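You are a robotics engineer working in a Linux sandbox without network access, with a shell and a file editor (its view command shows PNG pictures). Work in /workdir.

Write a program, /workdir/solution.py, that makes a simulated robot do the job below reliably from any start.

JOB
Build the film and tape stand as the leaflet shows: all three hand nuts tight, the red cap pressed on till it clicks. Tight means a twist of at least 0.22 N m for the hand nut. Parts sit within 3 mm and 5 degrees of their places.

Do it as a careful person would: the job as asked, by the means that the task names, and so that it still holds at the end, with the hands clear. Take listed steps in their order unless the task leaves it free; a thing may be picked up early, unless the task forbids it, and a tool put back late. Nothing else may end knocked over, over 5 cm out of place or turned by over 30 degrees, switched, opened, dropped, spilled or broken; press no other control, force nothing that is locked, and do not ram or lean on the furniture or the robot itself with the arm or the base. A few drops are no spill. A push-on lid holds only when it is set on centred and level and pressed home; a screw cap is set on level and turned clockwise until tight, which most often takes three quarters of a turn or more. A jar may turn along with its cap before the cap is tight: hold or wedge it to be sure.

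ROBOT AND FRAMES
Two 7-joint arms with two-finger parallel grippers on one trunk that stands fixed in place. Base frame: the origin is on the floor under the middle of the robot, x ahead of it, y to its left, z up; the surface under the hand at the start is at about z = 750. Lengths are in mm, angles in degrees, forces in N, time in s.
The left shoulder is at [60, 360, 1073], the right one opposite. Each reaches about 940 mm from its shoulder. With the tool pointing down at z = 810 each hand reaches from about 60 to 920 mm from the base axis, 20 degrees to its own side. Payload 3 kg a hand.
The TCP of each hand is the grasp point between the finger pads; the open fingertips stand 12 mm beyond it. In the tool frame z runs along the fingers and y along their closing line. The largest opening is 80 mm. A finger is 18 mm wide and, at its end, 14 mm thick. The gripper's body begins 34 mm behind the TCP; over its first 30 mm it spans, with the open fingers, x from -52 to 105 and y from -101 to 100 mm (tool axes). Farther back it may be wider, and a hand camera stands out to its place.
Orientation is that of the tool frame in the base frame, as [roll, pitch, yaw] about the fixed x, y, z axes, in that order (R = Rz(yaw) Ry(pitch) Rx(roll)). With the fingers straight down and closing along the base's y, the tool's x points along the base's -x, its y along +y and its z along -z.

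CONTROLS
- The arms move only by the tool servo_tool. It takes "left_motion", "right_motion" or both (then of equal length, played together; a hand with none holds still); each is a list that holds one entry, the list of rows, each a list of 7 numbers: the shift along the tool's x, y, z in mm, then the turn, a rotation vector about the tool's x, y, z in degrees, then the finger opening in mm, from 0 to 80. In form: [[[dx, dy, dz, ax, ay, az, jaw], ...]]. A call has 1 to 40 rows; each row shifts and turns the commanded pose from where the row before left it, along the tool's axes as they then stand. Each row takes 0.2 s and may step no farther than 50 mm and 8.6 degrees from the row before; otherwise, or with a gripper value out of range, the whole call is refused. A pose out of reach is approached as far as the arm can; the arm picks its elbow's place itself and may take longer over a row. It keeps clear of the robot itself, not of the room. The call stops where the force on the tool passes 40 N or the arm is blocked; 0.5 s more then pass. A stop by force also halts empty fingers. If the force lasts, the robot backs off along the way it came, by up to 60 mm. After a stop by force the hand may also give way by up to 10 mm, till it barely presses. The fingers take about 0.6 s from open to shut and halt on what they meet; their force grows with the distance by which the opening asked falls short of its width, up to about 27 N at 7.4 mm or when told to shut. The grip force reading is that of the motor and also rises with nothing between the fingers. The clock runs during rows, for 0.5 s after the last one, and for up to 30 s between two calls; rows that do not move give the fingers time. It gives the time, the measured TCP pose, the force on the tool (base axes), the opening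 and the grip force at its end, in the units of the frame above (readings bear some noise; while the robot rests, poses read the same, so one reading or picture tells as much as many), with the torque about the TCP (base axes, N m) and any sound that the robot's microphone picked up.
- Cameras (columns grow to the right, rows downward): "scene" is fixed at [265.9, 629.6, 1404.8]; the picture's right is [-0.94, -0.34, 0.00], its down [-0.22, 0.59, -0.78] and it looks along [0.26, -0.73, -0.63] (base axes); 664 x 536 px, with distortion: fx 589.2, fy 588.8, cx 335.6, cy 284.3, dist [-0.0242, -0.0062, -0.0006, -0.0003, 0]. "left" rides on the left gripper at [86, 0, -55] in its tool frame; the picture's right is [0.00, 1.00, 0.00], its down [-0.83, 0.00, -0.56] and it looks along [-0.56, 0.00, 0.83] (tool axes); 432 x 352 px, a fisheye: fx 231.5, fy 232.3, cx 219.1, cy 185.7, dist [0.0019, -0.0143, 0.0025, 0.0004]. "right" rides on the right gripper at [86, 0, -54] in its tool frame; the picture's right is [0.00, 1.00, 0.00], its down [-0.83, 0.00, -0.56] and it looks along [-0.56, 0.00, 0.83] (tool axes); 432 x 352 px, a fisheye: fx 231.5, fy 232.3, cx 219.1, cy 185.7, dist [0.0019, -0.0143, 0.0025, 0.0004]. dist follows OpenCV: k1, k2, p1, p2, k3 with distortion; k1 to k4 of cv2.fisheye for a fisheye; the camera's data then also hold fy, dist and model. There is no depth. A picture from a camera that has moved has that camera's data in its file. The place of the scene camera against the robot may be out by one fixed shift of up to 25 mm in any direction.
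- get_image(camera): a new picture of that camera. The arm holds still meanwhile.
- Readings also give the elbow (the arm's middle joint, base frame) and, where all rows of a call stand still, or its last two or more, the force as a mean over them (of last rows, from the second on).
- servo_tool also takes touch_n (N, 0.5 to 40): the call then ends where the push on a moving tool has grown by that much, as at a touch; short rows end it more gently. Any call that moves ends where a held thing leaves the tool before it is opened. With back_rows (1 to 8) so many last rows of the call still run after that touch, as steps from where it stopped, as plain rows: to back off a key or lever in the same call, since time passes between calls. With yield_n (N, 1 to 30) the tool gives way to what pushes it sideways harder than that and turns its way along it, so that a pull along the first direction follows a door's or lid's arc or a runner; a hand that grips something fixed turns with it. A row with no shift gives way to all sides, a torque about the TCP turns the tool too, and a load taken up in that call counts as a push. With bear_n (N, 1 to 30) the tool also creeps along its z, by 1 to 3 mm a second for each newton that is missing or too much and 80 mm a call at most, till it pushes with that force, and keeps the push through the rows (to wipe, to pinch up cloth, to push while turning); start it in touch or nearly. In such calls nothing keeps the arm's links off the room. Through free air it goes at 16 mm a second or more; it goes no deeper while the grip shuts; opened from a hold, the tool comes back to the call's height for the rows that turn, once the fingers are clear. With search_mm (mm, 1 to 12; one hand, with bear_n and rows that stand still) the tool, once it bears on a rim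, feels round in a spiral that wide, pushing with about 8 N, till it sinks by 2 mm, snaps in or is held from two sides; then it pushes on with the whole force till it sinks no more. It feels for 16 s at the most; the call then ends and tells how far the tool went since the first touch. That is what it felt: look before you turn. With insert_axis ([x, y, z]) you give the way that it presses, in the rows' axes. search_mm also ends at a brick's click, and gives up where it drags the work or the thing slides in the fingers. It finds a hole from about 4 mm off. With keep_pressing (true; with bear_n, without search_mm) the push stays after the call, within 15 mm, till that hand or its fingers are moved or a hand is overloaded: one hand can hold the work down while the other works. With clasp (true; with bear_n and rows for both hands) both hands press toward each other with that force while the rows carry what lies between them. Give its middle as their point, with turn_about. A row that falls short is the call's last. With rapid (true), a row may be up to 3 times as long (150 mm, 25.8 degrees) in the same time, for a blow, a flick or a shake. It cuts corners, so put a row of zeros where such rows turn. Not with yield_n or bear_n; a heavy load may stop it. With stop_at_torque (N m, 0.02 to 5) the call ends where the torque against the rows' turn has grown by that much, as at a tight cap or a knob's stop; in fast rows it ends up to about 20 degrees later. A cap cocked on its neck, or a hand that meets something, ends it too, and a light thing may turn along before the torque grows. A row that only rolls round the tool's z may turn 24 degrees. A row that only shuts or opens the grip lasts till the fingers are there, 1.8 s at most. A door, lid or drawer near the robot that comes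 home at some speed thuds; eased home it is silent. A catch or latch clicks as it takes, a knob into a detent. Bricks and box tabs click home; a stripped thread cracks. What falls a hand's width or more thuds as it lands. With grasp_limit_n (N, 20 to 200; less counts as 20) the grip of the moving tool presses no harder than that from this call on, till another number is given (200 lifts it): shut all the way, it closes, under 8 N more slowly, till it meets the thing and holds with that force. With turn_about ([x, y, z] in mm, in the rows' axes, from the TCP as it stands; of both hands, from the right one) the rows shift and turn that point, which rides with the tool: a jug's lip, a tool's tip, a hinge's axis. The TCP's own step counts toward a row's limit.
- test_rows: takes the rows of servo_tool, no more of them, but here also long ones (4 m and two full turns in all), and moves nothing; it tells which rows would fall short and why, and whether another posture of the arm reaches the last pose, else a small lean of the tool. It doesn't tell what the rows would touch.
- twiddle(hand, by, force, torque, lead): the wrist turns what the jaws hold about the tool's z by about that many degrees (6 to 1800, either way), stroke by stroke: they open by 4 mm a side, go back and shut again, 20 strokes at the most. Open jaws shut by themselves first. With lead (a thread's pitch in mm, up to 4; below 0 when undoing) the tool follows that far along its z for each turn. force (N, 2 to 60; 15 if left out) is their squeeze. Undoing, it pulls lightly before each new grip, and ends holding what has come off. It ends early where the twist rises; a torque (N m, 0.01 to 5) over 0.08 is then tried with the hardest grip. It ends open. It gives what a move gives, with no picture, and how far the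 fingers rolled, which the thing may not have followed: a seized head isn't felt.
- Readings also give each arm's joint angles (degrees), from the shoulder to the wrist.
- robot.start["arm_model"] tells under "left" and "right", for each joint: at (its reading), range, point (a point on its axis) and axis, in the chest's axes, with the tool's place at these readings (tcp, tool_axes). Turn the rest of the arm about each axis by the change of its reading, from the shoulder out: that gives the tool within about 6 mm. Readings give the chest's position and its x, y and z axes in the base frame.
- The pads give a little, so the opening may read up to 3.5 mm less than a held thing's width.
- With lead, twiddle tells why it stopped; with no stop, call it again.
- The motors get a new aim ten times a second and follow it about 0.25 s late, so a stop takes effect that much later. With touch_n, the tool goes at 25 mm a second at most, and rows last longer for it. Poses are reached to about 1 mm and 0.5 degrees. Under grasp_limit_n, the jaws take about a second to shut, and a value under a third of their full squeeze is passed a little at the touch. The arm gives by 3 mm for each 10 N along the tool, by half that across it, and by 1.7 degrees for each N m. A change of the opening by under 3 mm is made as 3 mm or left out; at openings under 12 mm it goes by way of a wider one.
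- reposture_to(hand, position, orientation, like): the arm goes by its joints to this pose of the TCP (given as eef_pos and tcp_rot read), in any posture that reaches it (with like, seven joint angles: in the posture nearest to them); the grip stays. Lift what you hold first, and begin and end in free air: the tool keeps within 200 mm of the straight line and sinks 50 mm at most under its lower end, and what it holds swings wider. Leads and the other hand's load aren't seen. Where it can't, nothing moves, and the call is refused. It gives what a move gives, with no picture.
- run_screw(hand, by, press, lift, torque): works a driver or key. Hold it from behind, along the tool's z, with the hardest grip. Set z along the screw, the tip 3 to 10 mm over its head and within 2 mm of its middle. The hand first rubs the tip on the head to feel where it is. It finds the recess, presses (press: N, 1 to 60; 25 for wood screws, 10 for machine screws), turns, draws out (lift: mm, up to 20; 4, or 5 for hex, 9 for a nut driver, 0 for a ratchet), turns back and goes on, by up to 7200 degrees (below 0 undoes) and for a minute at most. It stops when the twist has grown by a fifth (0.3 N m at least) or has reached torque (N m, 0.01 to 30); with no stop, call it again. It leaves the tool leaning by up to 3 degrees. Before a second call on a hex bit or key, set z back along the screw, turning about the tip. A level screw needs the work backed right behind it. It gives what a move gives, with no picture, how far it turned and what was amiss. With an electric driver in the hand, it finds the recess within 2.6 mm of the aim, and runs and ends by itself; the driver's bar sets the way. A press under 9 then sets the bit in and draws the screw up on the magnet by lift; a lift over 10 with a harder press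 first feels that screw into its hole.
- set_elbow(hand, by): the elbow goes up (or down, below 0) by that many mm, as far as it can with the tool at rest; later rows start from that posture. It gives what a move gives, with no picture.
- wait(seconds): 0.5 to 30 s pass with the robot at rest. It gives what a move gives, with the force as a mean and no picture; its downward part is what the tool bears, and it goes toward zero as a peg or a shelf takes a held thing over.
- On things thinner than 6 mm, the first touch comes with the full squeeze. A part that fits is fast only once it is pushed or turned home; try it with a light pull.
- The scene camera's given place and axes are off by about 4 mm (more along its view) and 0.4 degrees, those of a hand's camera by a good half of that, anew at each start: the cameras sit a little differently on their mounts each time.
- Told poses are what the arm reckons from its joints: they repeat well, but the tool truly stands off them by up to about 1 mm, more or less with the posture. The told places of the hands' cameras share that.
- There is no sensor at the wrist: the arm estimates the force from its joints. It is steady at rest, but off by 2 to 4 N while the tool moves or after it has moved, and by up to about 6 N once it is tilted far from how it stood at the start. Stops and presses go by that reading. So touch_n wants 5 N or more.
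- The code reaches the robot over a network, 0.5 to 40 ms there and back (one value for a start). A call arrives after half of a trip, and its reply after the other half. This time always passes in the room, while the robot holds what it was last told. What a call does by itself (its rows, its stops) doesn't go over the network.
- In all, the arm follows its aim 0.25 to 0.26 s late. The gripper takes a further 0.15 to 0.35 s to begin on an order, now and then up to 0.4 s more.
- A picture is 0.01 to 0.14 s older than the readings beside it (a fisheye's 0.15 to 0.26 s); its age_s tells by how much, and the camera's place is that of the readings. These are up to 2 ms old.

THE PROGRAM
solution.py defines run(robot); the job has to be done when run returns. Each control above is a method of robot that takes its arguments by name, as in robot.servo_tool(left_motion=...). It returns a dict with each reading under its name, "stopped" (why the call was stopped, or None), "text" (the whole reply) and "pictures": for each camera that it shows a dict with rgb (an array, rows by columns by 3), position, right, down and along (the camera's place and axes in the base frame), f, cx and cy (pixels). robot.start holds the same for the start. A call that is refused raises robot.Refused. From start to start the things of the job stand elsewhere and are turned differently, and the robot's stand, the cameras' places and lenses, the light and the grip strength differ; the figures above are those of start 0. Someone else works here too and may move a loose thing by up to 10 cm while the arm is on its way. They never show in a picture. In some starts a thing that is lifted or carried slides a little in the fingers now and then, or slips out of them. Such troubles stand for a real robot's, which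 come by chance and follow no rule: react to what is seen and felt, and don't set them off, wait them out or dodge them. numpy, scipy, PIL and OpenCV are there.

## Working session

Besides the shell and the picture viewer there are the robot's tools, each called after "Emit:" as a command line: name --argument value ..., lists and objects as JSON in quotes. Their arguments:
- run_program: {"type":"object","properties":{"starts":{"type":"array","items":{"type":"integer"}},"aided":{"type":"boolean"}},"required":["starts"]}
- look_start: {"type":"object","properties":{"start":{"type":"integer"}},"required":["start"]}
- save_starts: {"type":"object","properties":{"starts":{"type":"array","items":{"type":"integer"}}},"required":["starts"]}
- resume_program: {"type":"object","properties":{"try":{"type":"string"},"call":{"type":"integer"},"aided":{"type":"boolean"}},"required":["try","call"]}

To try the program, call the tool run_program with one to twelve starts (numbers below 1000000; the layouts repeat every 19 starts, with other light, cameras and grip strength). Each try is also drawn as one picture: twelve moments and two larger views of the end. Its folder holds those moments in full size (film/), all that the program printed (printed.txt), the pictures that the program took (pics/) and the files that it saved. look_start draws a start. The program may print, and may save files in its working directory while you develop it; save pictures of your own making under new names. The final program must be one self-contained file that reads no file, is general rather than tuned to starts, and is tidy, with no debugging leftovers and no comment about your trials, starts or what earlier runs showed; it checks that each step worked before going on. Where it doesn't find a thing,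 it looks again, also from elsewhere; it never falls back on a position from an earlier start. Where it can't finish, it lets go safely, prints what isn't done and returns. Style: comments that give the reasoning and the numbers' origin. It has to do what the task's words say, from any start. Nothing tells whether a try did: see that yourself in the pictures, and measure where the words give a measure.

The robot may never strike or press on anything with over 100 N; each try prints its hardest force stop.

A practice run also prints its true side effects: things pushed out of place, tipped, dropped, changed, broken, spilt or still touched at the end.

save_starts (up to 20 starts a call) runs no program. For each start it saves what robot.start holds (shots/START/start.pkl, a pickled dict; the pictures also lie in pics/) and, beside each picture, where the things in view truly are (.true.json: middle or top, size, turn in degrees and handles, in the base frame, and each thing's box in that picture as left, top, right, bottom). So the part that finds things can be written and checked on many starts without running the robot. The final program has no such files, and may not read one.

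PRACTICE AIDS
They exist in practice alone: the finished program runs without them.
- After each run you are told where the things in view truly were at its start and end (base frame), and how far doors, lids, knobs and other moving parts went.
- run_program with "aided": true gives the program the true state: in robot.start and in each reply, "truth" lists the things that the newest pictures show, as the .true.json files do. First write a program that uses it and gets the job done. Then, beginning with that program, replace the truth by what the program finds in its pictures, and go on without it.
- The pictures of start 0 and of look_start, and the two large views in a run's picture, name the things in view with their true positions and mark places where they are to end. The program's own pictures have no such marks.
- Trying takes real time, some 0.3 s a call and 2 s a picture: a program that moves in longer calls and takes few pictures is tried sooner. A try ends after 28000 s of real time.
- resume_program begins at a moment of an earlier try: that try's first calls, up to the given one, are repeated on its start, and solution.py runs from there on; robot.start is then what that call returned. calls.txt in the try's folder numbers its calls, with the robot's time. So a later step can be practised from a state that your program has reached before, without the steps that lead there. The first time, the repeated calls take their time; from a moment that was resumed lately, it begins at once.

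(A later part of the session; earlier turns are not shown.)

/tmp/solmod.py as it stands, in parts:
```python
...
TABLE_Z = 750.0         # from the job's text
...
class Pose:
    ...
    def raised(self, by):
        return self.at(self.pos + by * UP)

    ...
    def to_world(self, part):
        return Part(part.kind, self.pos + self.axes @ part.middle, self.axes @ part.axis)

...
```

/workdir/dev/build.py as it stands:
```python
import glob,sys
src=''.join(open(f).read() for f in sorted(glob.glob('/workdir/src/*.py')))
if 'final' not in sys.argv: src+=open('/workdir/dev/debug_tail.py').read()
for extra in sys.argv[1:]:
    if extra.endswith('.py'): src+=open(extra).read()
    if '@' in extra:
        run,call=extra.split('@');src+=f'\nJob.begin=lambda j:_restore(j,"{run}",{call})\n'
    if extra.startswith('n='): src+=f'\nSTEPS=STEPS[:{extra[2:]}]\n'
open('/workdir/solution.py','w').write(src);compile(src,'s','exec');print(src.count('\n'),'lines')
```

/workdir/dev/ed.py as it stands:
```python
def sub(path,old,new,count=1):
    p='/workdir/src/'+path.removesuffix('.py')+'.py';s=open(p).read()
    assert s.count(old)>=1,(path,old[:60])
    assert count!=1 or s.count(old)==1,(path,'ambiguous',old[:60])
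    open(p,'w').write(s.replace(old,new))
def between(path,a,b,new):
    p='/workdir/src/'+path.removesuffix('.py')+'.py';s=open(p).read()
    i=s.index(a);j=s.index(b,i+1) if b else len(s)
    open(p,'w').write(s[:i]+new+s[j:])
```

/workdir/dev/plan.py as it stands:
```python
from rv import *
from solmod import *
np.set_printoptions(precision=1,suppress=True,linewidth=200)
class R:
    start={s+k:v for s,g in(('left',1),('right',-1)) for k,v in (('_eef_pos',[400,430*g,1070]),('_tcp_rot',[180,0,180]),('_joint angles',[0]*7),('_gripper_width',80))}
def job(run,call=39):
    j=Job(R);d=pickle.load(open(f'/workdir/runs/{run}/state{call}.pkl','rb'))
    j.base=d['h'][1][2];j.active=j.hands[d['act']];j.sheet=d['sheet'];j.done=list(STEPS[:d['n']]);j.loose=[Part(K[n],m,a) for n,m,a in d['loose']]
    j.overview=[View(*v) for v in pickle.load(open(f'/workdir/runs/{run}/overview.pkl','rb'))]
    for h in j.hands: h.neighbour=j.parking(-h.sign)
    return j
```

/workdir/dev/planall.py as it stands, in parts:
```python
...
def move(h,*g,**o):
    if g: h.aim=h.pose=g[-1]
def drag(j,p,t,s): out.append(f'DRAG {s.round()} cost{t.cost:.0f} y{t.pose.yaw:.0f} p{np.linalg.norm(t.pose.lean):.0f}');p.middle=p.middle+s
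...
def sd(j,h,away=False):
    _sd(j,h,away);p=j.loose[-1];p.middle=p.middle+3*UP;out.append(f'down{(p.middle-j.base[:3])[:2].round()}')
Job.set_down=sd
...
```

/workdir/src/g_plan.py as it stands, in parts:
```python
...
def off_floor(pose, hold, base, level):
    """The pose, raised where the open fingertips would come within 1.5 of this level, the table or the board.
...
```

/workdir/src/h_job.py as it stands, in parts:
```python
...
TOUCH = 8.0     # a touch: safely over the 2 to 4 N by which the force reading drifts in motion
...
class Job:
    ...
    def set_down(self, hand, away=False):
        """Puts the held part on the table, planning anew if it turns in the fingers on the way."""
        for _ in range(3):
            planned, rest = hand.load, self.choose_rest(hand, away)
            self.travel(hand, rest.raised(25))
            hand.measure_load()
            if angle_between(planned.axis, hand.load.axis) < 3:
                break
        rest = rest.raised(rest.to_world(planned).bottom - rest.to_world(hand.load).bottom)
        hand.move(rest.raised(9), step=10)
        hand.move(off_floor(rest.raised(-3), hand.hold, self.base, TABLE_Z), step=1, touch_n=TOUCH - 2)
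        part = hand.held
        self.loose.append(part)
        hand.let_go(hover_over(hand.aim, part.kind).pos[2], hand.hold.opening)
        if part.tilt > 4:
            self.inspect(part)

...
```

Emit:
resume_program --try "052_start114" --call 41

```text
start 114: the program ran to its end; ended at 97 s after 14 calls; force stops 0; side effects: none; picture: runs/054_start114/film.png
truly, at the start (base frame, mm): tape hub middle [494.0, 114.0, 782.0], turned 17.0 degrees; clear tape roll middle [643.0, 255.0, 780.0], turned -136.0 degrees; cover disc middle [513.0, -385.0, 765.0], turned -90.0 degrees; tape hub middle [468.0, 262.0, 782.0], turned 77.0 degrees; red tape roll middle [668.0, 96.0, 780.0], turned -90.0 degrees; cover disc middle [513.0, -509.0, 765.0], turned -90.0 degrees; brake pad middle [825.0, -410.0, 754.0], turned 130.0 degrees; film seat middle [809.0, -505.0, 760.0], turned 152.0 degrees; black film roll middle [665.0, -583.0, 804.0], turned -39.0 degrees; film cone middle [623.0, -358.0, 772.0], turned -90.0 degrees; brass spacer middle [696.0, -146.0, 763.0], turned 25.0 degrees; film guide middle [713.0, -440.0, 806.0], turned -90.0 degrees; pin cap middle [644.0, -158.0, 764.0], turned -131.0 degrees; hand nut middle [633.0, 5.0, 764.0], turned -90.0 degrees; hand nut middle [661.0, -236.0, 764.0], turned 102.0 degrees; hand nut middle [706.0, -50.0, 764.0], turned 162.0 degrees
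truly, at the end (base frame, mm): tape hub middle [494.0, 114.0, 782.0], turned 17.0 degrees; clear tape roll middle [643.0, 255.0, 780.0], turned -136.0 degrees; cover disc middle [513.0, -385.0, 765.0], turned -90.0 degrees; tape hub middle [468.0, 262.0, 782.0], turned 77.0 degrees; red tape roll middle [668.0, 96.0, 780.0], turned -90.0 degrees; cover disc middle [513.0, -509.0, 765.0], turned -90.0 degrees; brake pad middle [898.0, -417.0, 754.0], turned 131.0 degrees; film seat middle [774.0, -573.0, 760.0], turned 152.0 degrees; black film roll middle [665.0, -583.0, 804.0], turned -39.0 degrees; film cone middle [623.0, -358.0, 772.0], turned -90.0 degrees; brass spacer middle [696.0, -146.0, 763.0], turned 25.0 degrees; film guide middle [713.0, -440.0, 806.0], turned -90.0 degrees; pin cap middle [644.0, -158.0, 764.0], turned -131.0 degrees; hand nut middle [633.0, 5.0, 764.0], turned -90.0 degrees; hand nut middle [661.0, -236.0, 764.0], turned 102.0 degrees; hand nut middle [706.0, -50.0, 764.0], turned 162.0 degrees
[0] ! drag [ 807.8 -505.7  759.9] (Pose(pos=array([ 836.1, -533.8,  784.2]), yaw=np.float64(43.97388146165393), lean=array([  9.7, -10.1,  -0. ])), array([-19.4, -47.2,   0. ]))
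[0] ! planned [ 788.5 -552.3  760.8]
[0] ! seen [ 788.5 -551.3  761.1] 1.7329712313881724e-05
[0] ! drag [ 788.5 -551.3  761.1] (Pose(pos=array([ 817.8, -577.9,  785.4]), yaw=np.float64(45.58389025628048), lean=array([10. , -9.8, -0. ])), array([-16. , -21.6,   0. ]))
[0] ! planned [ 772.4 -572.7  760.9]
[0] ! seen [ 772.9 -572.5  761.2] 3.1311501010018776e-05
[0] END t 97.1 calls 53 pics 4 cpu 5 elbow [360.  51.]
```

```bash
cd /workdir && cat > /tmp/e6.py <<'E'
from ed import *
sub('h_job','''        rest = rest.raised(rest.to_world(planned).bottom - rest.to_world(hand.load).bottom)
        hand.move(rest.raised(9), step=10)
        hand.move(off_floor(rest.raised(-3), hand.hold, self.base, TABLE_Z), step=1, touch_n=TOUCH - 2)
        part = hand.held
''','''        level = rest.to_world(planned).bottom
        rest = rest.raised(level - rest.to_world(hand.load).bottom)
        hand.move(rest.raised(9), step=10)
        touched = hand.move(off_floor(rest.raised(-3), hand.hold, self.base, TABLE_Z), step=1, touch_n=TOUCH - 2)['stopped']
        part = hand.held
        if not touched:     # it drops the last millimetre or two
            part.middle[2] += level - part.bottom
''')
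E
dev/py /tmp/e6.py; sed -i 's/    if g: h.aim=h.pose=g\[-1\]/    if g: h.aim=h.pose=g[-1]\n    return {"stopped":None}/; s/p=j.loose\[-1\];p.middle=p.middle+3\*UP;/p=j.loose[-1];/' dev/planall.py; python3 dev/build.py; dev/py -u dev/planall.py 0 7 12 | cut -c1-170
```

```text
2107 lines
0 13s pad:r(87,y51,p20,s61) down[-209.    0.] nut:r(17,y162,p0,s117)
7 25s CLEAR guide:r(-3,y-3,p0,s48) down[-196. -280.] DRAG [-22. -28.   0.] cost11 y-97 p14 pad:r(54,y28,p14,s14) down[-209.    0.] nut:l(55,y-3,p14,s22) down[-202.  -40.]
12 13s cap:r(52,y-37,p14,s120) down[-194.    0.] spacer:r(73,y6,p8,s24) down[-195.    0.] nut:r(36,y-19,p0,s38)
```

Emit:
run_program --starts '[129,130,131,132,133,134,135,136,137,138,140,141]'

```text
start 129: the program ran to its end; ended at 1153 s after 349 calls; force stops 0; side effects: none; picture: runs/055_start129/film.png
truly, at the start (base frame, mm): tape hub middle [573.0, 150.0, 782.0], turned -90.0 degrees; clear tape roll middle [781.0, 296.0, 780.0], turned 146.0 degrees; cover disc middle [563.0, -335.0, 765.0], turned -90.0 degrees; tape hub middle [500.0, 347.0, 782.0], turned 48.0 degrees; red tape roll middle [718.0, 146.0, 780.0], turned -90.0 degrees; cover disc middle [546.0, -485.0, 765.0], turned -42.0 degrees; brake pad middle [858.0, -346.0, 754.0], turned -180.0 degrees; film seat middle [683.0, -395.0, 766.0], turned -90.0 degrees; black film roll middle [735.0, -500.0, 806.0], turned 48.0 degrees; film cone middle [680.0, -114.0, 772.0], turned -82.0 degrees; brass spacer middle [763.0, -159.0, 763.0], turned 100.0 degrees; film guide middle [763.0, -390.0, 806.0], turned -90.0 degrees; pin cap middle [742.0, -224.0, 764.0], turned -26.0 degrees; hand nut middle [683.0, 55.0, 764.0], turned -90.0 degrees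; hand nut middle [741.0, 54.0, 764.0], turned 120.0 degrees; hand nut middle [757.0, -39.0, 764.0], turned 94.0 degrees
truly, at the end (base frame, mm): clear tape roll middle [572.0, 25.0, 793.0], turned 149.0 degrees; cover disc middle [573.0, -87.0, 828.0], turned -90.0 degrees; red tape roll middle [574.0, -87.0, 793.0], turned -62.0 degrees; cover disc middle [573.0, 25.0, 828.0], turned -60.0 degrees; brake pad middle [587.0, -218.0, 770.0], turned -105.0 degrees; film seat middle [587.0, -219.0, 784.0], turned -92.0 degrees; black film roll middle [587.0, -219.0, 829.0], turned 43.0 degrees; film cone middle [587.0, -219.0, 881.0], turned -85.0 degrees; brass spacer middle [587.0, -218.0, 905.0], turned 99.0 degrees; film guide middle [533.0, -168.0, 816.0], turned -96.0 degrees; pin cap middle [533.0, -168.0, 875.0], turned -57.0 degrees; hand nut middle [587.0, -218.0, 920.0], turned -101.0 degrees; hand nut middle [573.0, -87.0, 846.0], turned 80.0 degrees; hand nut middle [573.0, 25.0, 846.0], turned 84.0 degrees; teal t-shirt middle [371.0, -686.0, 787.0], its own corners (two of the hem, then the upper outer ends) [[370.0, -766.0, 752.0], [359.0, -692.0, 751.0], [464.0, -637.0, 751.0], [288.0, -740.0, 751.0]], the middle of its top edge [384.0, -602.0, 755.0], 19% lying open; washcloth middle [580.0, -648.0, 772.0], its own corners [[569.0, -696.0, 753.0], [641.0, -608.0, 753.0], [546.0, -627.0, 789.0], [487.0, -718.0, 753.0]], 28% lying open
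[16] END t 1152.8 calls 349 pics 97 cpu 54 elbow [352. 117.]

start 130: the program ran to its end; ended at 1204 s after 357 calls; force stops 0; side effects: none; picture: runs/055_start130/film.png
truly, at the start (base frame, mm): tape hub middle [573.0, 200.0, 782.0], turned -90.0 degrees; clear tape roll middle [640.0, 330.0, 780.0], turned 94.0 degrees; cover disc middle [563.0, -285.0, 765.0], turned -90.0 degrees; tape hub middle [508.0, 336.0, 782.0], turned -163.0 degrees; red tape roll middle [783.0, 308.0, 780.0], turned -11.0 degrees; cover disc middle [563.0, -409.0, 765.0], turned -90.0 degrees; brake pad middle [883.0, -361.0, 754.0], turned 75.0 degrees; film seat middle [741.0, -281.0, 766.0], turned 68.0 degrees; black film roll middle [719.0, -445.0, 806.0], turned 124.0 degrees; film cone middle [700.0, -107.0, 772.0], turned 162.0 degrees; brass spacer middle [702.0, -12.0, 763.0], turned -142.0 degrees; film guide middle [763.0, -340.0, 806.0], turned -90.0 degrees; pin cap middle [748.0, -10.0, 764.0], turned 130.0 degrees; hand nut middle [772.0, -85.0, 764.0], turned 84.0 degrees; hand nut middle [702.0, 158.0, 764.0], turned 15.0 degrees; hand nut middle [758.0, 152.0, 764.0], turned 126.0 degrees
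truly, at the end (base frame, mm): clear tape roll middle [571.0, 77.0, 793.0], turned 88.0 degrees; cover disc middle [571.0, -36.0, 828.0], turned -97.0 degrees; red tape roll middle [573.0, -37.0, 793.0], turned 20.0 degrees; cover disc middle [571.0, 75.0, 828.0], turned -107.0 degrees; brake pad middle [587.0, -168.0, 770.0], turned 166.0 degrees; film seat middle [587.0, -168.0, 784.0], turned 73.0 degrees; black film roll middle [587.0, -168.0, 829.0], turned 121.0 degrees; film cone middle [586.0, -168.0, 881.0], turned 161.0 degrees; brass spacer middle [587.0, -167.0, 905.0], turned -134.0 degrees; film guide middle [533.0, -118.0, 816.0], turned -42.0 degrees; pin cap middle [532.0, -118.0, 875.0], turned 141.0 degrees; hand nut middle [587.0, -167.0, 920.0], turned 58.0 degrees; hand nut middle [572.0, -37.0, 846.0], turned -63.0 degrees; hand nut middle [571.0, 75.0, 846.0], turned 115.0 degrees; teal t-shirt middle [371.0, -636.0, 787.0], its own corners (two of the hem, then the upper outer ends) [[370.0, -716.0, 752.0], [359.0, -642.0, 751.0], [464.0, -587.0, 751.0], [288.0, -690.0, 751.0]], the middle of its top edge [384.0, -552.0, 755.0], 19% lying open; washcloth middle [580.0, -598.0, 772.0], its own corners [[569.0, -646.0, 753.0], [641.0, -558.0, 753.0], [546.0, -577.0, 789.0], [487.0, -668.0, 753.0]], 28% lying open
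[16] END t 1204.5 calls 357 pics 99 cpu 54 elbow [295. 116.]

start 131: the program ran to its end; ended at 1234 s after 356 calls; force stops 0; side effects: none; picture: runs/055_start131/film.png
truly, at the start (base frame, mm): tape hub middle [427.0, 93.0, 781.0], turned 177.0 degrees; clear tape roll middle [668.0, 228.0, 780.0], turned -90.0 degrees; cover disc middle [513.0, -385.0, 765.0], turned -90.0 degrees; tape hub middle [451.0, 267.0, 782.0], turned 116.0 degrees; red tape roll middle [668.0, 96.0, 780.0], turned -90.0 degrees; cover disc middle [507.0, -544.0, 765.0], turned 114.0 degrees; brake pad middle [809.0, -477.0, 754.0], turned 26.0 degrees; film seat middle [633.0, -445.0, 766.0], turned -90.0 degrees; black film roll middle [611.0, -567.0, 806.0], turned -4.0 degrees; film cone middle [623.0, -358.0, 772.0], turned -90.0 degrees; brass spacer middle [622.0, -165.0, 763.0], turned 71.0 degrees; film guide middle [713.0, -440.0, 806.0], turned -90.0 degrees; pin cap middle [724.0, -123.0, 764.0], turned -110.0 degrees; hand nut middle [708.0, -171.0, 764.0], turned -141.0 degrees; hand nut middle [662.0, -230.0, 764.0], turned -69.0 degrees; hand nut middle [671.0, -22.0, 764.0], turned 178.0 degrees
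truly, at the end (base frame, mm): clear tape roll middle [523.0, -26.0, 793.0], turned -84.0 degrees; cover disc middle [523.0, -137.0, 828.0], turned -177.0 degrees; red tape roll middle [522.0, -138.0, 793.0], turned 173.0 degrees; cover disc middle [522.0, -25.0, 828.0], turned 130.0 degrees; brake pad middle [537.0, -268.0, 770.0], turned 43.0 degrees; film seat middle [537.0, -268.0, 784.0], turned -70.0 degrees; black film roll middle [537.0, -268.0, 829.0], turned -4.0 degrees; film cone middle [537.0, -268.0, 881.0], turned -89.0 degrees; brass spacer middle [537.0, -268.0, 905.0], turned 53.0 degrees; film guide middle [483.0, -218.0, 816.0], turned -35.0 degrees; pin cap middle [483.0, -218.0, 875.0], turned -28.0 degrees; hand nut middle [522.0, -25.0, 846.0], turned -160.0 degrees; hand nut middle [537.0, -268.0, 920.0], turned 59.0 degrees; hand nut middle [523.0, -137.0, 846.0], turned 54.0 degrees; teal t-shirt middle [321.0, -736.0, 787.0], its own corners (two of the hem, then the upper outer ends) [[320.0, -816.0, 752.0], [309.0, -742.0, 751.0], [414.0, -687.0, 751.0], [238.0, -790.0, 751.0]], the middle of its top edge [334.0, -652.0, 755.0], 19% lying open; washcloth middle [530.0, -698.0, 772.0], its own corners [[519.0, -746.0, 753.0], [591.0, -658.0, 753.0], [496.0, -677.0, 789.0], [437.0, -768.0, 753.0]], 28% lying open
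[16] END t 1233.8 calls 356 pics 99 cpu 59 elbow [300. 119.]

start 132: the program ran to its end; ended at 1185 s after 360 calls; force stops 0; side effects: none; picture: runs/055_start132/film.png
truly, at the start (base frame, mm): tape hub middle [523.0, 200.0, 782.0], turned -90.0 degrees; clear tape roll middle [757.0, 349.0, 779.0], turned 103.0 degrees; cover disc middle [513.0, -285.0, 765.0], turned -90.0 degrees; tape hub middle [508.0, 384.0, 782.0], turned 104.0 degrees; red tape roll middle [668.0, 196.0, 780.0], turned -90.0 degrees; cover disc middle [513.0, -409.0, 765.0], turned -90.0 degrees; brake pad middle [824.0, -346.0, 754.0], turned 65.0 degrees; film seat middle [627.0, -271.0, 766.0], turned 61.0 degrees; black film roll middle [763.0, -434.0, 804.0], turned 145.0 degrees; film cone middle [708.0, -112.0, 772.0], turned -74.0 degrees; brass spacer middle [616.0, -44.0, 763.0], turned 150.0 degrees; film guide middle [713.0, -340.0, 806.0], turned -90.0 degrees; pin cap middle [722.0, -27.0, 764.0], turned 18.0 degrees; hand nut middle [675.0, -26.0, 764.0], turned -14.0 degrees; hand nut middle [662.0, 93.0, 764.0], turned -97.0 degrees; hand nut middle [637.0, -183.0, 764.0], turned -143.0 degrees
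truly, at the end (base frame, mm): clear tape roll middle [521.0, 75.0, 793.0], turned 107.0 degrees; cover disc middle [523.0, -37.0, 828.0], turned -180.0 degrees; tape hub middle [522.0, -37.0, 792.0], turned 135.0 degrees; red tape roll middle [522.0, -37.0, 793.0], turned -61.0 degrees; cover disc middle [522.0, 75.0, 828.0], turned -73.0 degrees; brake pad middle [536.0, -168.0, 770.0], turned 53.0 degrees; film seat middle [537.0, -168.0, 784.0], turned 64.0 degrees; black film roll middle [537.0, -168.0, 829.0], turned 150.0 degrees; film cone middle [537.0, -167.0, 881.0], turned -74.0 degrees; brass spacer middle [537.0, -167.0, 905.0], turned 170.0 degrees; film guide middle [483.0, -119.0, 816.0], turned -39.0 degrees; pin cap middle [483.0, -118.0, 875.0], turned 11.0 degrees; hand nut middle [521.0, 75.0, 846.0], turned -39.0 degrees; hand nut middle [522.0, -37.0, 846.0], turned -150.0 degrees; hand nut middle [537.0, -168.0, 920.0], turned -156.0 degrees; teal t-shirt middle [321.0, -636.0, 787.0], its own corners (two of the hem, then the upper outer ends) [[320.0, -716.0, 752.0], [309.0, -642.0, 751.0], [414.0, -587.0, 751.0], [238.0, -690.0, 751.0]], the middle of its top edge [334.0, -552.0, 755.0], 19% lying open
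[16] END t 1184.9 calls 360 pics 98 cpu 65 elbow [318. 182.]

start 133: the program ran to its end; ended at 1166 s after 349 calls; force stops 0; side effects: none; picture: runs/055_start133/film.png
truly, at the start (base frame, mm): tape hub middle [494.0, 114.0, 782.0], turned 17.0 degrees; clear tape roll middle [643.0, 255.0, 780.0], turned -136.0 degrees; cover disc middle [513.0, -385.0, 765.0], turned -90.0 degrees; tape hub middle [468.0, 262.0, 782.0], turned 77.0 degrees; red tape roll middle [668.0, 96.0, 780.0], turned -90.0 degrees; cover disc middle [513.0, -509.0, 765.0], turned -90.0 degrees; brake pad middle [826.0, -410.0, 754.0], turned 131.0 degrees; film seat middle [809.0, -505.0, 760.0], turned 152.0 degrees; black film roll middle [665.0, -583.0, 804.0], turned -39.0 degrees; film cone middle [623.0, -358.0, 772.0], turned -90.0 degrees; brass spacer middle [696.0, -146.0, 763.0], turned 25.0 degrees; film guide middle [713.0, -440.0, 806.0], turned -90.0 degrees; pin cap middle [644.0, -158.0, 764.0], turned -131.0 degrees; hand nut middle [633.0, 5.0, 764.0], turned -90.0 degrees; hand nut middle [661.0, -236.0, 764.0], turned 102.0 degrees; hand nut middle [706.0, -50.0, 764.0], turned 162.0 degrees
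truly, at the end (base frame, mm): clear tape roll middle [523.0, -25.0, 793.0], turned -133.0 degrees; cover disc middle [523.0, -137.0, 828.0], turned -176.0 degrees; red tape roll middle [524.0, -137.0, 793.0], turned -60.0 degrees; cover disc middle [522.0, -25.0, 828.0], turned -68.0 degrees; brake pad middle [537.0, -268.0, 770.0], turned -105.0 degrees; film seat middle [536.0, -267.0, 784.0], turned 152.0 degrees; black film roll middle [537.0, -267.0, 829.0], turned -42.0 degrees; film cone middle [537.0, -268.0, 881.0], turned -89.0 degrees; brass spacer middle [536.0, -268.0, 905.0], turned 29.0 degrees; film guide middle [482.0, -218.0, 816.0], turned -42.0 degrees; pin cap middle [483.0, -218.0, 875.0], turned -174.0 degrees; hand nut middle [522.0, -25.0, 846.0], turned -105.0 degrees; hand nut middle [537.0, -268.0, 920.0], turned 86.0 degrees; hand nut middle [522.0, -137.0, 846.0], turned 68.0 degrees; teal t-shirt middle [321.0, -736.0, 787.0], its own corners (two of the hem, then the upper outer ends) [[321.0, -816.0, 752.0], [310.0, -742.0, 751.0], [415.0, -687.0, 751.0], [239.0, -790.0, 751.0]], the middle of its top edge [334.0, -652.0, 755.0], 19% lying open; washcloth middle [530.0, -698.0, 772.0], its own corners [[519.0, -746.0, 753.0], [591.0, -658.0, 753.0], [496.0, -677.0, 789.0], [437.0, -768.0, 753.0]], 28% lying open
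[16] END t 1166.2 calls 349 pics 96 cpu 56 elbow [393. 109.]

start 134: the program ran to its end; ended at 1323 s after 417 calls; force stops 0; side effects: none; picture: runs/055_start134/film.png
truly, at the start (base frame, mm): tape hub middle [493.0, 206.0, 782.0], turned -170.0 degrees; clear tape roll middle [730.0, 335.0, 780.0], turned -88.0 degrees; cover disc middle [468.0, -286.0, 763.0], turned -68.0 degrees; tape hub middle [490.0, 345.0, 782.0], turned -58.0 degrees; red tape roll middle [718.0, 196.0, 780.0], turned -90.0 degrees; cover disc middle [563.0, -409.0, 765.0], turned -90.0 degrees; brake pad middle [760.0, -265.0, 760.0], turned -90.0 degrees; film seat middle [880.0, -357.0, 760.0], turned 73.0 degrees; black film roll middle [665.0, -454.0, 806.0], turned -159.0 degrees; film cone middle [703.0, -175.0, 772.0], turned 89.0 degrees; brass spacer middle [675.0, 57.0, 763.0], turned 80.0 degrees; film guide middle [763.0, -340.0, 806.0], turned -90.0 degrees; pin cap middle [755.0, -140.0, 764.0], turned 13.0 degrees; hand nut middle [733.0, 76.0, 764.0], turned 76.0 degrees; hand nut middle [692.0, -45.0, 764.0], turned 80.0 degrees; hand nut middle [687.0, -102.0, 764.0], turned 133.0 degrees
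truly, at the end (base frame, mm): tape hub middle [572.0, 76.0, 792.0], turned -172.0 degrees; clear tape roll middle [572.0, 77.0, 793.0], turned -85.0 degrees; cover disc middle [572.0, -36.0, 828.0], turned -4.0 degrees; red tape roll middle [572.0, -36.0, 793.0], turned 170.0 degrees; cover disc middle [572.0, 76.0, 828.0], turned -96.0 degrees; brake pad middle [587.0, -167.0, 770.0], turned -73.0 degrees; film seat middle [587.0, -167.0, 784.0], turned 178.0 degrees; black film roll middle [586.0, -167.0, 829.0], turned -158.0 degrees; film cone middle [587.0, -167.0, 881.0], turned 93.0 degrees; brass spacer middle [587.0, -168.0, 905.0], turned 6.0 degrees; film guide middle [532.0, -118.0, 816.0], turned -158.0 degrees; pin cap middle [533.0, -117.0, 875.0], turned -10.0 degrees; hand nut middle [572.0, -36.0, 846.0], turned 25.0 degrees; hand nut middle [572.0, 76.0, 846.0], turned 69.0 degrees; hand nut middle [587.0, -167.0, 920.0], turned 119.0 degrees; teal t-shirt middle [371.0, -636.0, 787.0], its own corners (two of the hem, then the upper outer ends) [[371.0, -716.0, 752.0], [360.0, -642.0, 751.0], [465.0, -587.0, 751.0], [289.0, -690.0, 751.0]], the middle of its top edge [384.0, -552.0, 755.0], 19% lying open
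[6] ! STOP c 169 stopped in row 10 (right hand): the held thing left the tool; the commanded pose is now the measured one
[6] the right hand was stopped in row 10 (right hand): the held thing left the tool; the commanded pose is now the measured one
[16] END t 1323.2 calls 417 pics 124 cpu 71 elbow [221. 226.]

start 135: the program ran to its end; ended at 931 s after 426 calls; force stops 0; side effects: none; picture: runs/055_start135/film.png
truly, at the start (base frame, mm): tape hub middle [584.0, 320.0, 782.0], turned 12.0 degrees; clear tape roll middle [768.0, 378.0, 780.0], turned -90.0 degrees; cover disc middle [522.0, -226.0, 763.0], turned -3.0 degrees; tape hub middle [569.0, 456.0, 781.0], turned 26.0 degrees; red tape roll middle [768.0, 246.0, 780.0], turned -90.0 degrees; cover disc middle [613.0, -359.0, 765.0], turned -90.0 degrees; brake pad middle [851.0, -372.0, 759.0], turned 91.0 degrees; film seat middle [733.0, -295.0, 766.0], turned -90.0 degrees; black film roll middle [739.0, -398.0, 806.0], turned 172.0 degrees; film cone middle [723.0, -208.0, 772.0], turned -90.0 degrees; brass spacer middle [769.0, -137.0, 763.0], turned 44.0 degrees; film guide middle [813.0, -290.0, 806.0], turned -90.0 degrees; pin cap middle [791.0, -87.0, 764.0], turned -161.0 degrees; hand nut middle [802.0, 37.0, 764.0], turned -159.0 degrees; hand nut middle [765.0, -39.0, 764.0], turned -134.0 degrees; hand nut middle [797.0, 120.0, 764.0], turned 15.0 degrees
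truly, at the end (base frame, mm): tape hub middle [584.0, 320.0, 782.0], turned 12.0 degrees; clear tape roll middle [768.0, 378.0, 780.0], turned -90.0 degrees; cover disc middle [522.0, -226.0, 763.0], turned -3.0 degrees; tape hub middle [569.0, 456.0, 781.0], turned 26.0 degrees; red tape roll middle [768.0, 246.0, 780.0], turned -90.0 degrees; cover disc middle [613.0, -359.0, 765.0], turned -90.0 degrees; brake pad middle [637.0, -118.0, 770.0], turned -73.0 degrees; film seat middle [733.0, -295.0, 766.0], turned -90.0 degrees; black film roll middle [739.0, -398.0, 806.0], turned 172.0 degrees; film cone middle [723.0, -208.0, 772.0], turned -90.0 degrees; brass spacer middle [769.0, -137.0, 763.0], turned 44.0 degrees; film guide middle [813.0, -290.0, 806.0], turned -90.0 degrees; pin cap middle [791.0, -87.0, 764.0], turned -161.0 degrees; hand nut middle [802.0, 37.0, 764.0], turned -159.0 degrees; hand nut middle [765.0, -39.0, 764.0], turned -134.0 degrees; hand nut middle [797.0, 120.0, 764.0], turned 15.0 degrees
[0] no hand gets at the brake pad
[0] no hand gets at the brake pad
[0] no hand gets at the brake pad
[0] no hand gets at the brake pad
[0] no hand gets at the brake pad
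[0] stopped, as the brake pad is not home on its post; not done:
[0] END t 930.6 calls 426 pics 169 cpu 231 elbow [253. 212.]

start 136: the program ran to its end; ended at 1138 s after 346 calls; force stops 0; side effects: none; picture: runs/055_start136/film.png
truly, at the start (base frame, mm): tape hub middle [573.0, 150.0, 782.0], turned -90.0 degrees; clear tape roll middle [806.0, 303.0, 779.0], turned -5.0 degrees; cover disc middle [563.0, -335.0, 765.0], turned -90.0 degrees; tape hub middle [535.0, 324.0, 782.0], turned -49.0 degrees; red tape roll middle [713.0, 162.0, 780.0], turned 159.0 degrees; cover disc middle [563.0, -459.0, 765.0], turned -90.0 degrees; brake pad middle [872.0, -444.0, 754.0], turned -107.0 degrees; film seat middle [686.0, -429.0, 766.0], turned 170.0 degrees; black film roll middle [706.0, -517.0, 806.0], turned 15.0 degrees; film cone middle [684.0, -303.0, 772.0], turned -173.0 degrees; brass spacer middle [692.0, -154.0, 763.0], turned -29.0 degrees; film guide middle [763.0, -390.0, 806.0], turned -90.0 degrees; pin cap middle [756.0, 0.0, 764.0], turned -162.0 degrees; hand nut middle [686.0, -18.0, 764.0], turned 45.0 degrees; hand nut middle [674.0, 45.0, 764.0], turned 179.0 degrees; hand nut middle [724.0, -101.0, 764.0], turned 28.0 degrees
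truly, at the end (base frame, mm): clear tape roll middle [574.0, 25.0, 793.0], turned -2.0 degrees; cover disc middle [573.0, -88.0, 828.0], turned -179.0 degrees; red tape roll middle [574.0, -87.0, 793.0], turned -170.0 degrees; cover disc middle [573.0, 25.0, 828.0], turned -105.0 degrees; brake pad middle [587.0, -219.0, 770.0], turned 35.0 degrees; film seat middle [587.0, -219.0, 784.0], turned -147.0 degrees; black film roll middle [587.0, -219.0, 829.0], turned 11.0 degrees; film cone middle [587.0, -219.0, 881.0], turned -173.0 degrees; brass spacer middle [587.0, -218.0, 905.0], turned -27.0 degrees; film guide middle [533.0, -169.0, 816.0], turned -31.0 degrees; pin cap middle [533.0, -169.0, 875.0], turned -167.0 degrees; hand nut middle [573.0, 25.0, 846.0], turned 29.0 degrees; hand nut middle [587.0, -218.0, 920.0], turned 156.0 degrees; hand nut middle [573.0, -87.0, 846.0], turned 19.0 degrees; teal t-shirt middle [371.0, -686.0, 787.0], its own corners (two of the hem, then the upper outer ends) [[370.0, -766.0, 752.0], [359.0, -692.0, 751.0], [464.0, -637.0, 751.0], [288.0, -740.0, 751.0]], the middle of its top edge [384.0, -602.0, 755.0], 19% lying open; washcloth middle [580.0, -648.0, 772.0], its own corners [[569.0, -696.0, 753.0], [641.0, -608.0, 753.0], [546.0, -627.0, 789.0], [487.0, -718.0, 753.0]], 28% lying open
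[16] END t 1137.7 calls 346 pics 93 cpu 54 elbow [336. 242.]

start 137: the program ran to its end; ended at 1180 s after 358 calls; force stops 0; side effects: none; picture: runs/055_start137/film.png
truly, at the start (base frame, mm): tape hub middle [523.0, 200.0, 782.0], turned -90.0 degrees; clear tape roll middle [721.0, 335.0, 780.0], turned -21.0 degrees; cover disc middle [513.0, -285.0, 765.0], turned -90.0 degrees; tape hub middle [454.0, 400.0, 781.0], turned 78.0 degrees; red tape roll middle [685.0, 194.0, 780.0], turned -171.0 degrees; cover disc middle [513.0, -409.0, 765.0], turned -90.0 degrees; brake pad middle [653.0, -339.0, 760.0], turned 17.0 degrees; film seat middle [737.0, -412.0, 766.0], turned -9.0 degrees; black film roll middle [612.0, -463.0, 806.0], turned 62.0 degrees; film cone middle [623.0, -258.0, 772.0], turned -90.0 degrees; brass spacer middle [661.0, -11.0, 763.0], turned -103.0 degrees; film guide middle [713.0, -340.0, 806.0], turned -90.0 degrees; pin cap middle [718.0, -150.0, 764.0], turned -40.0 degrees; hand nut middle [709.0, -16.0, 764.0], turned 133.0 degrees; hand nut middle [714.0, -83.0, 764.0], turned 127.0 degrees; hand nut middle [630.0, -162.0, 764.0], turned -107.0 degrees
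truly, at the end (base frame, mm): tape hub middle [522.0, 76.0, 792.0], turned -90.0 degrees; clear tape roll middle [522.0, 76.0, 793.0], turned -19.0 degrees; cover disc middle [523.0, -37.0, 828.0], turned -169.0 degrees; red tape roll middle [524.0, -37.0, 793.0], turned 105.0 degrees; cover disc middle [522.0, 75.0, 828.0], turned -78.0 degrees; brake pad middle [537.0, -168.0, 770.0], turned 47.0 degrees; film seat middle [536.0, -168.0, 784.0], turned -5.0 degrees; black film roll middle [536.0, -168.0, 829.0], turned 64.0 degrees; film cone middle [537.0, -168.0, 881.0], turned -88.0 degrees; brass spacer middle [537.0, -168.0, 905.0], turned -97.0 degrees; film guide middle [483.0, -117.0, 816.0], turned -35.0 degrees; pin cap middle [483.0, -118.0, 875.0], turned -48.0 degrees; hand nut middle [522.0, -37.0, 846.0], turned 76.0 degrees; hand nut middle [522.0, 75.0, 846.0], turned 111.0 degrees; hand nut middle [537.0, -168.0, 920.0], turned -115.0 degrees; teal t-shirt middle [321.0, -636.0, 787.0], its own corners (two of the hem, then the upper outer ends) [[320.0, -716.0, 752.0], [309.0, -642.0, 751.0], [414.0, -587.0, 751.0], [238.0, -690.0, 751.0]], the middle of its top edge [334.0, -552.0, 755.0], 19% lying open
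[16] END t 1180.3 calls 358 pics 95 cpu 60 elbow [300. 119.]

start 138: the program ran to its end; ended at 1641 s after 590 calls; force stops 0; side effects: none; picture: runs/055_start138/film.png
truly, at the start (base frame, mm): tape hub middle [417.0, 121.0, 780.0], turned -47.0 degrees; clear tape roll middle [681.0, 241.0, 780.0], turned -68.0 degrees; cover disc middle [513.0, -385.0, 765.0], turned -90.0 degrees; tape hub middle [480.0, 293.0, 782.0], turned -150.0 degrees; red tape roll middle [668.0, 96.0, 780.0], turned -90.0 degrees; cover disc middle [513.0, -509.0, 765.0], turned -90.0 degrees; brake pad middle [710.0, -365.0, 760.0], turned -90.0 degrees; film seat middle [786.0, -502.0, 760.0], turned -24.0 degrees; black film roll middle [608.0, -545.0, 806.0], turned -84.0 degrees; film cone middle [623.0, -358.0, 772.0], turned -90.0 degrees; brass spacer middle [703.0, -306.0, 763.0], turned -54.0 degrees; film guide middle [713.0, -440.0, 806.0], turned -90.0 degrees; pin cap middle [709.0, -169.0, 764.0], turned 127.0 degrees; hand nut middle [690.0, -246.0, 764.0], turned -52.0 degrees; hand nut middle [709.0, -64.0, 764.0], turned -44.0 degrees; hand nut middle [680.0, 8.0, 764.0], turned -86.0 degrees
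truly, at the end (base frame, mm): tape hub middle [522.0, -25.0, 792.0], turned -40.0 degrees; clear tape roll middle [522.0, -26.0, 793.0], turned -64.0 degrees; cover disc middle [522.0, -137.0, 828.0], turned 104.0 degrees; red tape roll middle [522.0, -137.0, 793.0], turned -166.0 degrees; cover disc middle [522.0, -24.0, 828.0], turned -92.0 degrees; brake pad middle [537.0, -268.0, 770.0], turned -61.0 degrees; film seat middle [537.0, -268.0, 784.0], turned -23.0 degrees; black film roll middle [537.0, -269.0, 829.0], turned -81.0 degrees; film cone middle [537.0, -268.0, 881.0], turned -86.0 degrees; brass spacer middle [536.0, -268.0, 905.0], turned -51.0 degrees; film guide middle [482.0, -219.0, 816.0], turned -79.0 degrees; pin cap middle [483.0, -218.0, 875.0], turned 119.0 degrees; hand nut middle [522.0, -137.0, 846.0], turned -103.0 degrees; hand nut middle [537.0, -268.0, 920.0], turned -62.0 degrees; hand nut middle [522.0, -25.0, 846.0], turned -103.0 degrees; teal t-shirt middle [321.0, -736.0, 787.0], its own corners (two of the hem, then the upper outer ends) [[320.0, -816.0, 752.0], [309.0, -742.0, 751.0], [414.0, -687.0, 751.0], [238.0, -790.0, 751.0]], the middle of its top edge [334.0, -652.0, 755.0], 19% lying open
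[1] the tape hub has slipped out of the fingers
[7] ! STOP c 170 stopped in row 7 (right hand): the held thing left the tool; the commanded pose is now the measured one
[7] the right hand was stopped in row 7 (right hand): the held thing left the tool; the commanded pose is now the measured one
[7] ! STOP c 243 stopped in row 10 (right hand): the held thing left the tool; the commanded pose is now the measured one
[7] the right hand was stopped in row 10 (right hand): the held thing left the tool; the commanded pose is now the measured one
[8] ! STOP c 322 stopped in row 8 (right hand): the held thing left the tool; the commanded pose is now the measured one
[8] the right hand was stopped in row 8 (right hand): the held thing left the tool; the commanded pose is now the measured one
[9] ! STOP c 402 stopped in row 6 (right hand): the held thing left the tool; the commanded pose is now the measured one
[9] the right hand was stopped in row 6 (right hand): the held thing left the tool; the commanded pose is now the measured one
[16] END t 1641.3 calls 590 pics 199 cpu 108 elbow [323. 460.]

start 140: the program ran to its end; ended at 1730 s after 592 calls; force stops 0; side effects: none; picture: runs/055_start140/film.png
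truly, at the start (base frame, mm): tape hub middle [594.0, 304.0, 782.0], turned -25.0 degrees; clear tape roll middle [739.0, 399.0, 780.0], turned 88.0 degrees; cover disc middle [516.0, -234.0, 763.0], turned -162.0 degrees; tape hub middle [586.0, 439.0, 782.0], turned -115.0 degrees; red tape roll middle [768.0, 246.0, 780.0], turned -90.0 degrees; cover disc middle [611.0, -384.0, 765.0], turned 71.0 degrees; brake pad middle [901.0, -259.0, 754.0], turned 94.0 degrees; film seat middle [844.0, -372.0, 766.0], turned 32.0 degrees; black film roll middle [725.0, -384.0, 806.0], turned 105.0 degrees; film cone middle [723.0, -208.0, 772.0], turned -90.0 degrees; brass spacer middle [760.0, -34.0, 763.0], turned -162.0 degrees; film guide middle [813.0, -290.0, 806.0], turned -90.0 degrees; pin cap middle [776.0, -105.0, 764.0], turned -127.0 degrees; hand nut middle [820.0, 61.0, 764.0], turned -26.0 degrees; hand nut middle [779.0, 139.0, 764.0], turned -90.0 degrees; hand nut middle [715.0, 2.0, 764.0], turned 87.0 degrees
truly, at the end (base frame, mm): clear tape roll middle [623.0, 125.0, 793.0], turned 83.0 degrees; cover disc middle [622.0, 13.0, 828.0], turned 151.0 degrees; red tape roll middle [621.0, 13.0, 793.0], turned -59.0 degrees; cover disc middle [622.0, 125.0, 828.0], turned 48.0 degrees; brake pad middle [636.0, -118.0, 770.0], turned -133.0 degrees; film seat middle [636.0, -118.0, 784.0], turned 35.0 degrees; black film roll middle [636.0, -118.0, 829.0], turned 106.0 degrees; film cone middle [636.0, -119.0, 881.0], turned -90.0 degrees; brass spacer middle [636.0, -118.0, 905.0], turned -164.0 degrees; film guide middle [581.0, -68.0, 816.0], turned -45.0 degrees; pin cap middle [582.0, -68.0, 875.0], turned -108.0 degrees; hand nut middle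 [622.0, 125.0, 846.0], turned -24.0 degrees; hand nut middle [622.0, 13.0, 846.0], turned -146.0 degrees; hand nut middle [636.0, -118.0, 920.0], turned 72.0 degrees; teal t-shirt middle [421.0, -586.0, 787.0], its own corners (two of the hem, then the upper outer ends) [[421.0, -666.0, 752.0], [410.0, -592.0, 751.0], [515.0, -537.0, 751.0], [339.0, -640.0, 751.0]], the middle of its top edge [434.0, -502.0, 755.0], 19% lying open; washcloth middle [630.0, -548.0, 772.0], its own corners [[619.0, -596.0, 753.0], [691.0, -508.0, 753.0], [596.0, -527.0, 789.0], [537.0, -618.0, 753.0]], 28% lying open
[2] ! STOP c 217 stopped in row 14 (left hand): the held thing left the tool; the commanded pose is now the measured one
[2] the left hand was stopped in row 14 (left hand): the held thing left the tool; the commanded pose is now the measured one
[16] END t 1729.5 calls 592 pics 178 cpu 204 elbow [202. 320.]

start 141: the program ran to its end; ended at 1368 s after 441 calls; force stops 0; side effects: none; picture: runs/055_start141/film.png
truly, at the start (base frame, mm): tape hub middle [623.0, 200.0, 782.0], turned -90.0 degrees; clear tape roll middle [732.0, 349.0, 780.0], turned -166.0 degrees; cover disc middle [613.0, -285.0, 765.0], turned -90.0 degrees; tape hub middle [526.0, 325.0, 781.0], turned -58.0 degrees; red tape roll middle [768.0, 196.0, 780.0], turned -90.0 degrees; cover disc middle [613.0, -409.0, 765.0], turned -90.0 degrees; brake pad middle [940.0, -326.0, 754.0], turned 131.0 degrees; film seat middle [733.0, -345.0, 766.0], turned -90.0 degrees; black film roll middle [752.0, -465.0, 806.0], turned 77.0 degrees; film cone middle [723.0, -258.0, 772.0], turned -90.0 degrees; brass spacer middle [764.0, -164.0, 763.0], turned -7.0 degrees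; film guide middle [813.0, -340.0, 806.0], turned -90.0 degrees; pin cap middle [714.0, 16.0, 764.0], turned -25.0 degrees; hand nut middle [757.0, 110.0, 764.0], turned 159.0 degrees; hand nut middle [766.0, -14.0, 764.0], turned -80.0 degrees; hand nut middle [820.0, -51.0, 764.0], turned -90.0 degrees
truly, at the end (base frame, mm): clear tape roll middle [622.0, 76.0, 793.0], turned -171.0 degrees; cover disc middle [623.0, -37.0, 828.0], turned 176.0 degrees; red tape roll middle [623.0, -36.0, 793.0], turned -69.0 degrees; cover disc middle [622.0, 76.0, 828.0], turned -110.0 degrees; brake pad middle [637.0, -168.0, 770.0], turned -100.0 degrees; film seat middle [637.0, -168.0, 784.0], turned -94.0 degrees; black film roll middle [637.0, -168.0, 829.0], turned 72.0 degrees; film cone middle [637.0, -168.0, 881.0], turned -90.0 degrees; brass spacer middle [636.0, -168.0, 905.0], turned -11.0 degrees; film guide middle [583.0, -118.0, 816.0], turned -68.0 degrees; pin cap middle [583.0, -118.0, 875.0], turned -18.0 degrees; hand nut middle [622.0, -37.0, 846.0], turned 113.0 degrees; hand nut middle [622.0, 75.0, 846.0], turned -96.0 degrees; hand nut middle [637.0, -168.0, 920.0], turned -110.0 degrees; teal t-shirt middle [421.0, -636.0, 787.0], its own corners (two of the hem, then the upper outer ends) [[420.0, -716.0, 752.0], [409.0, -642.0, 751.0], [514.0, -587.0, 751.0], [338.0, -690.0, 751.0]], the middle of its top edge [434.0, -553.0, 755.0], 19% lying open; washcloth middle [630.0, -598.0, 772.0], its own corners [[619.0, -646.0, 753.0], [691.0, -558.0, 753.0], [596.0, -577.0, 789.0], [537.0, -668.0, 753.0]], 28% lying open
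[2] ! STOP c 122 stopped in row 6 (left hand): the held thing left the tool; the commanded pose is now the measured one
[2] the tape hub has slipped out of the fingers
[16] END t 1368.3 calls 441 pics 128 cpu 89 elbow [285. 159.]
```

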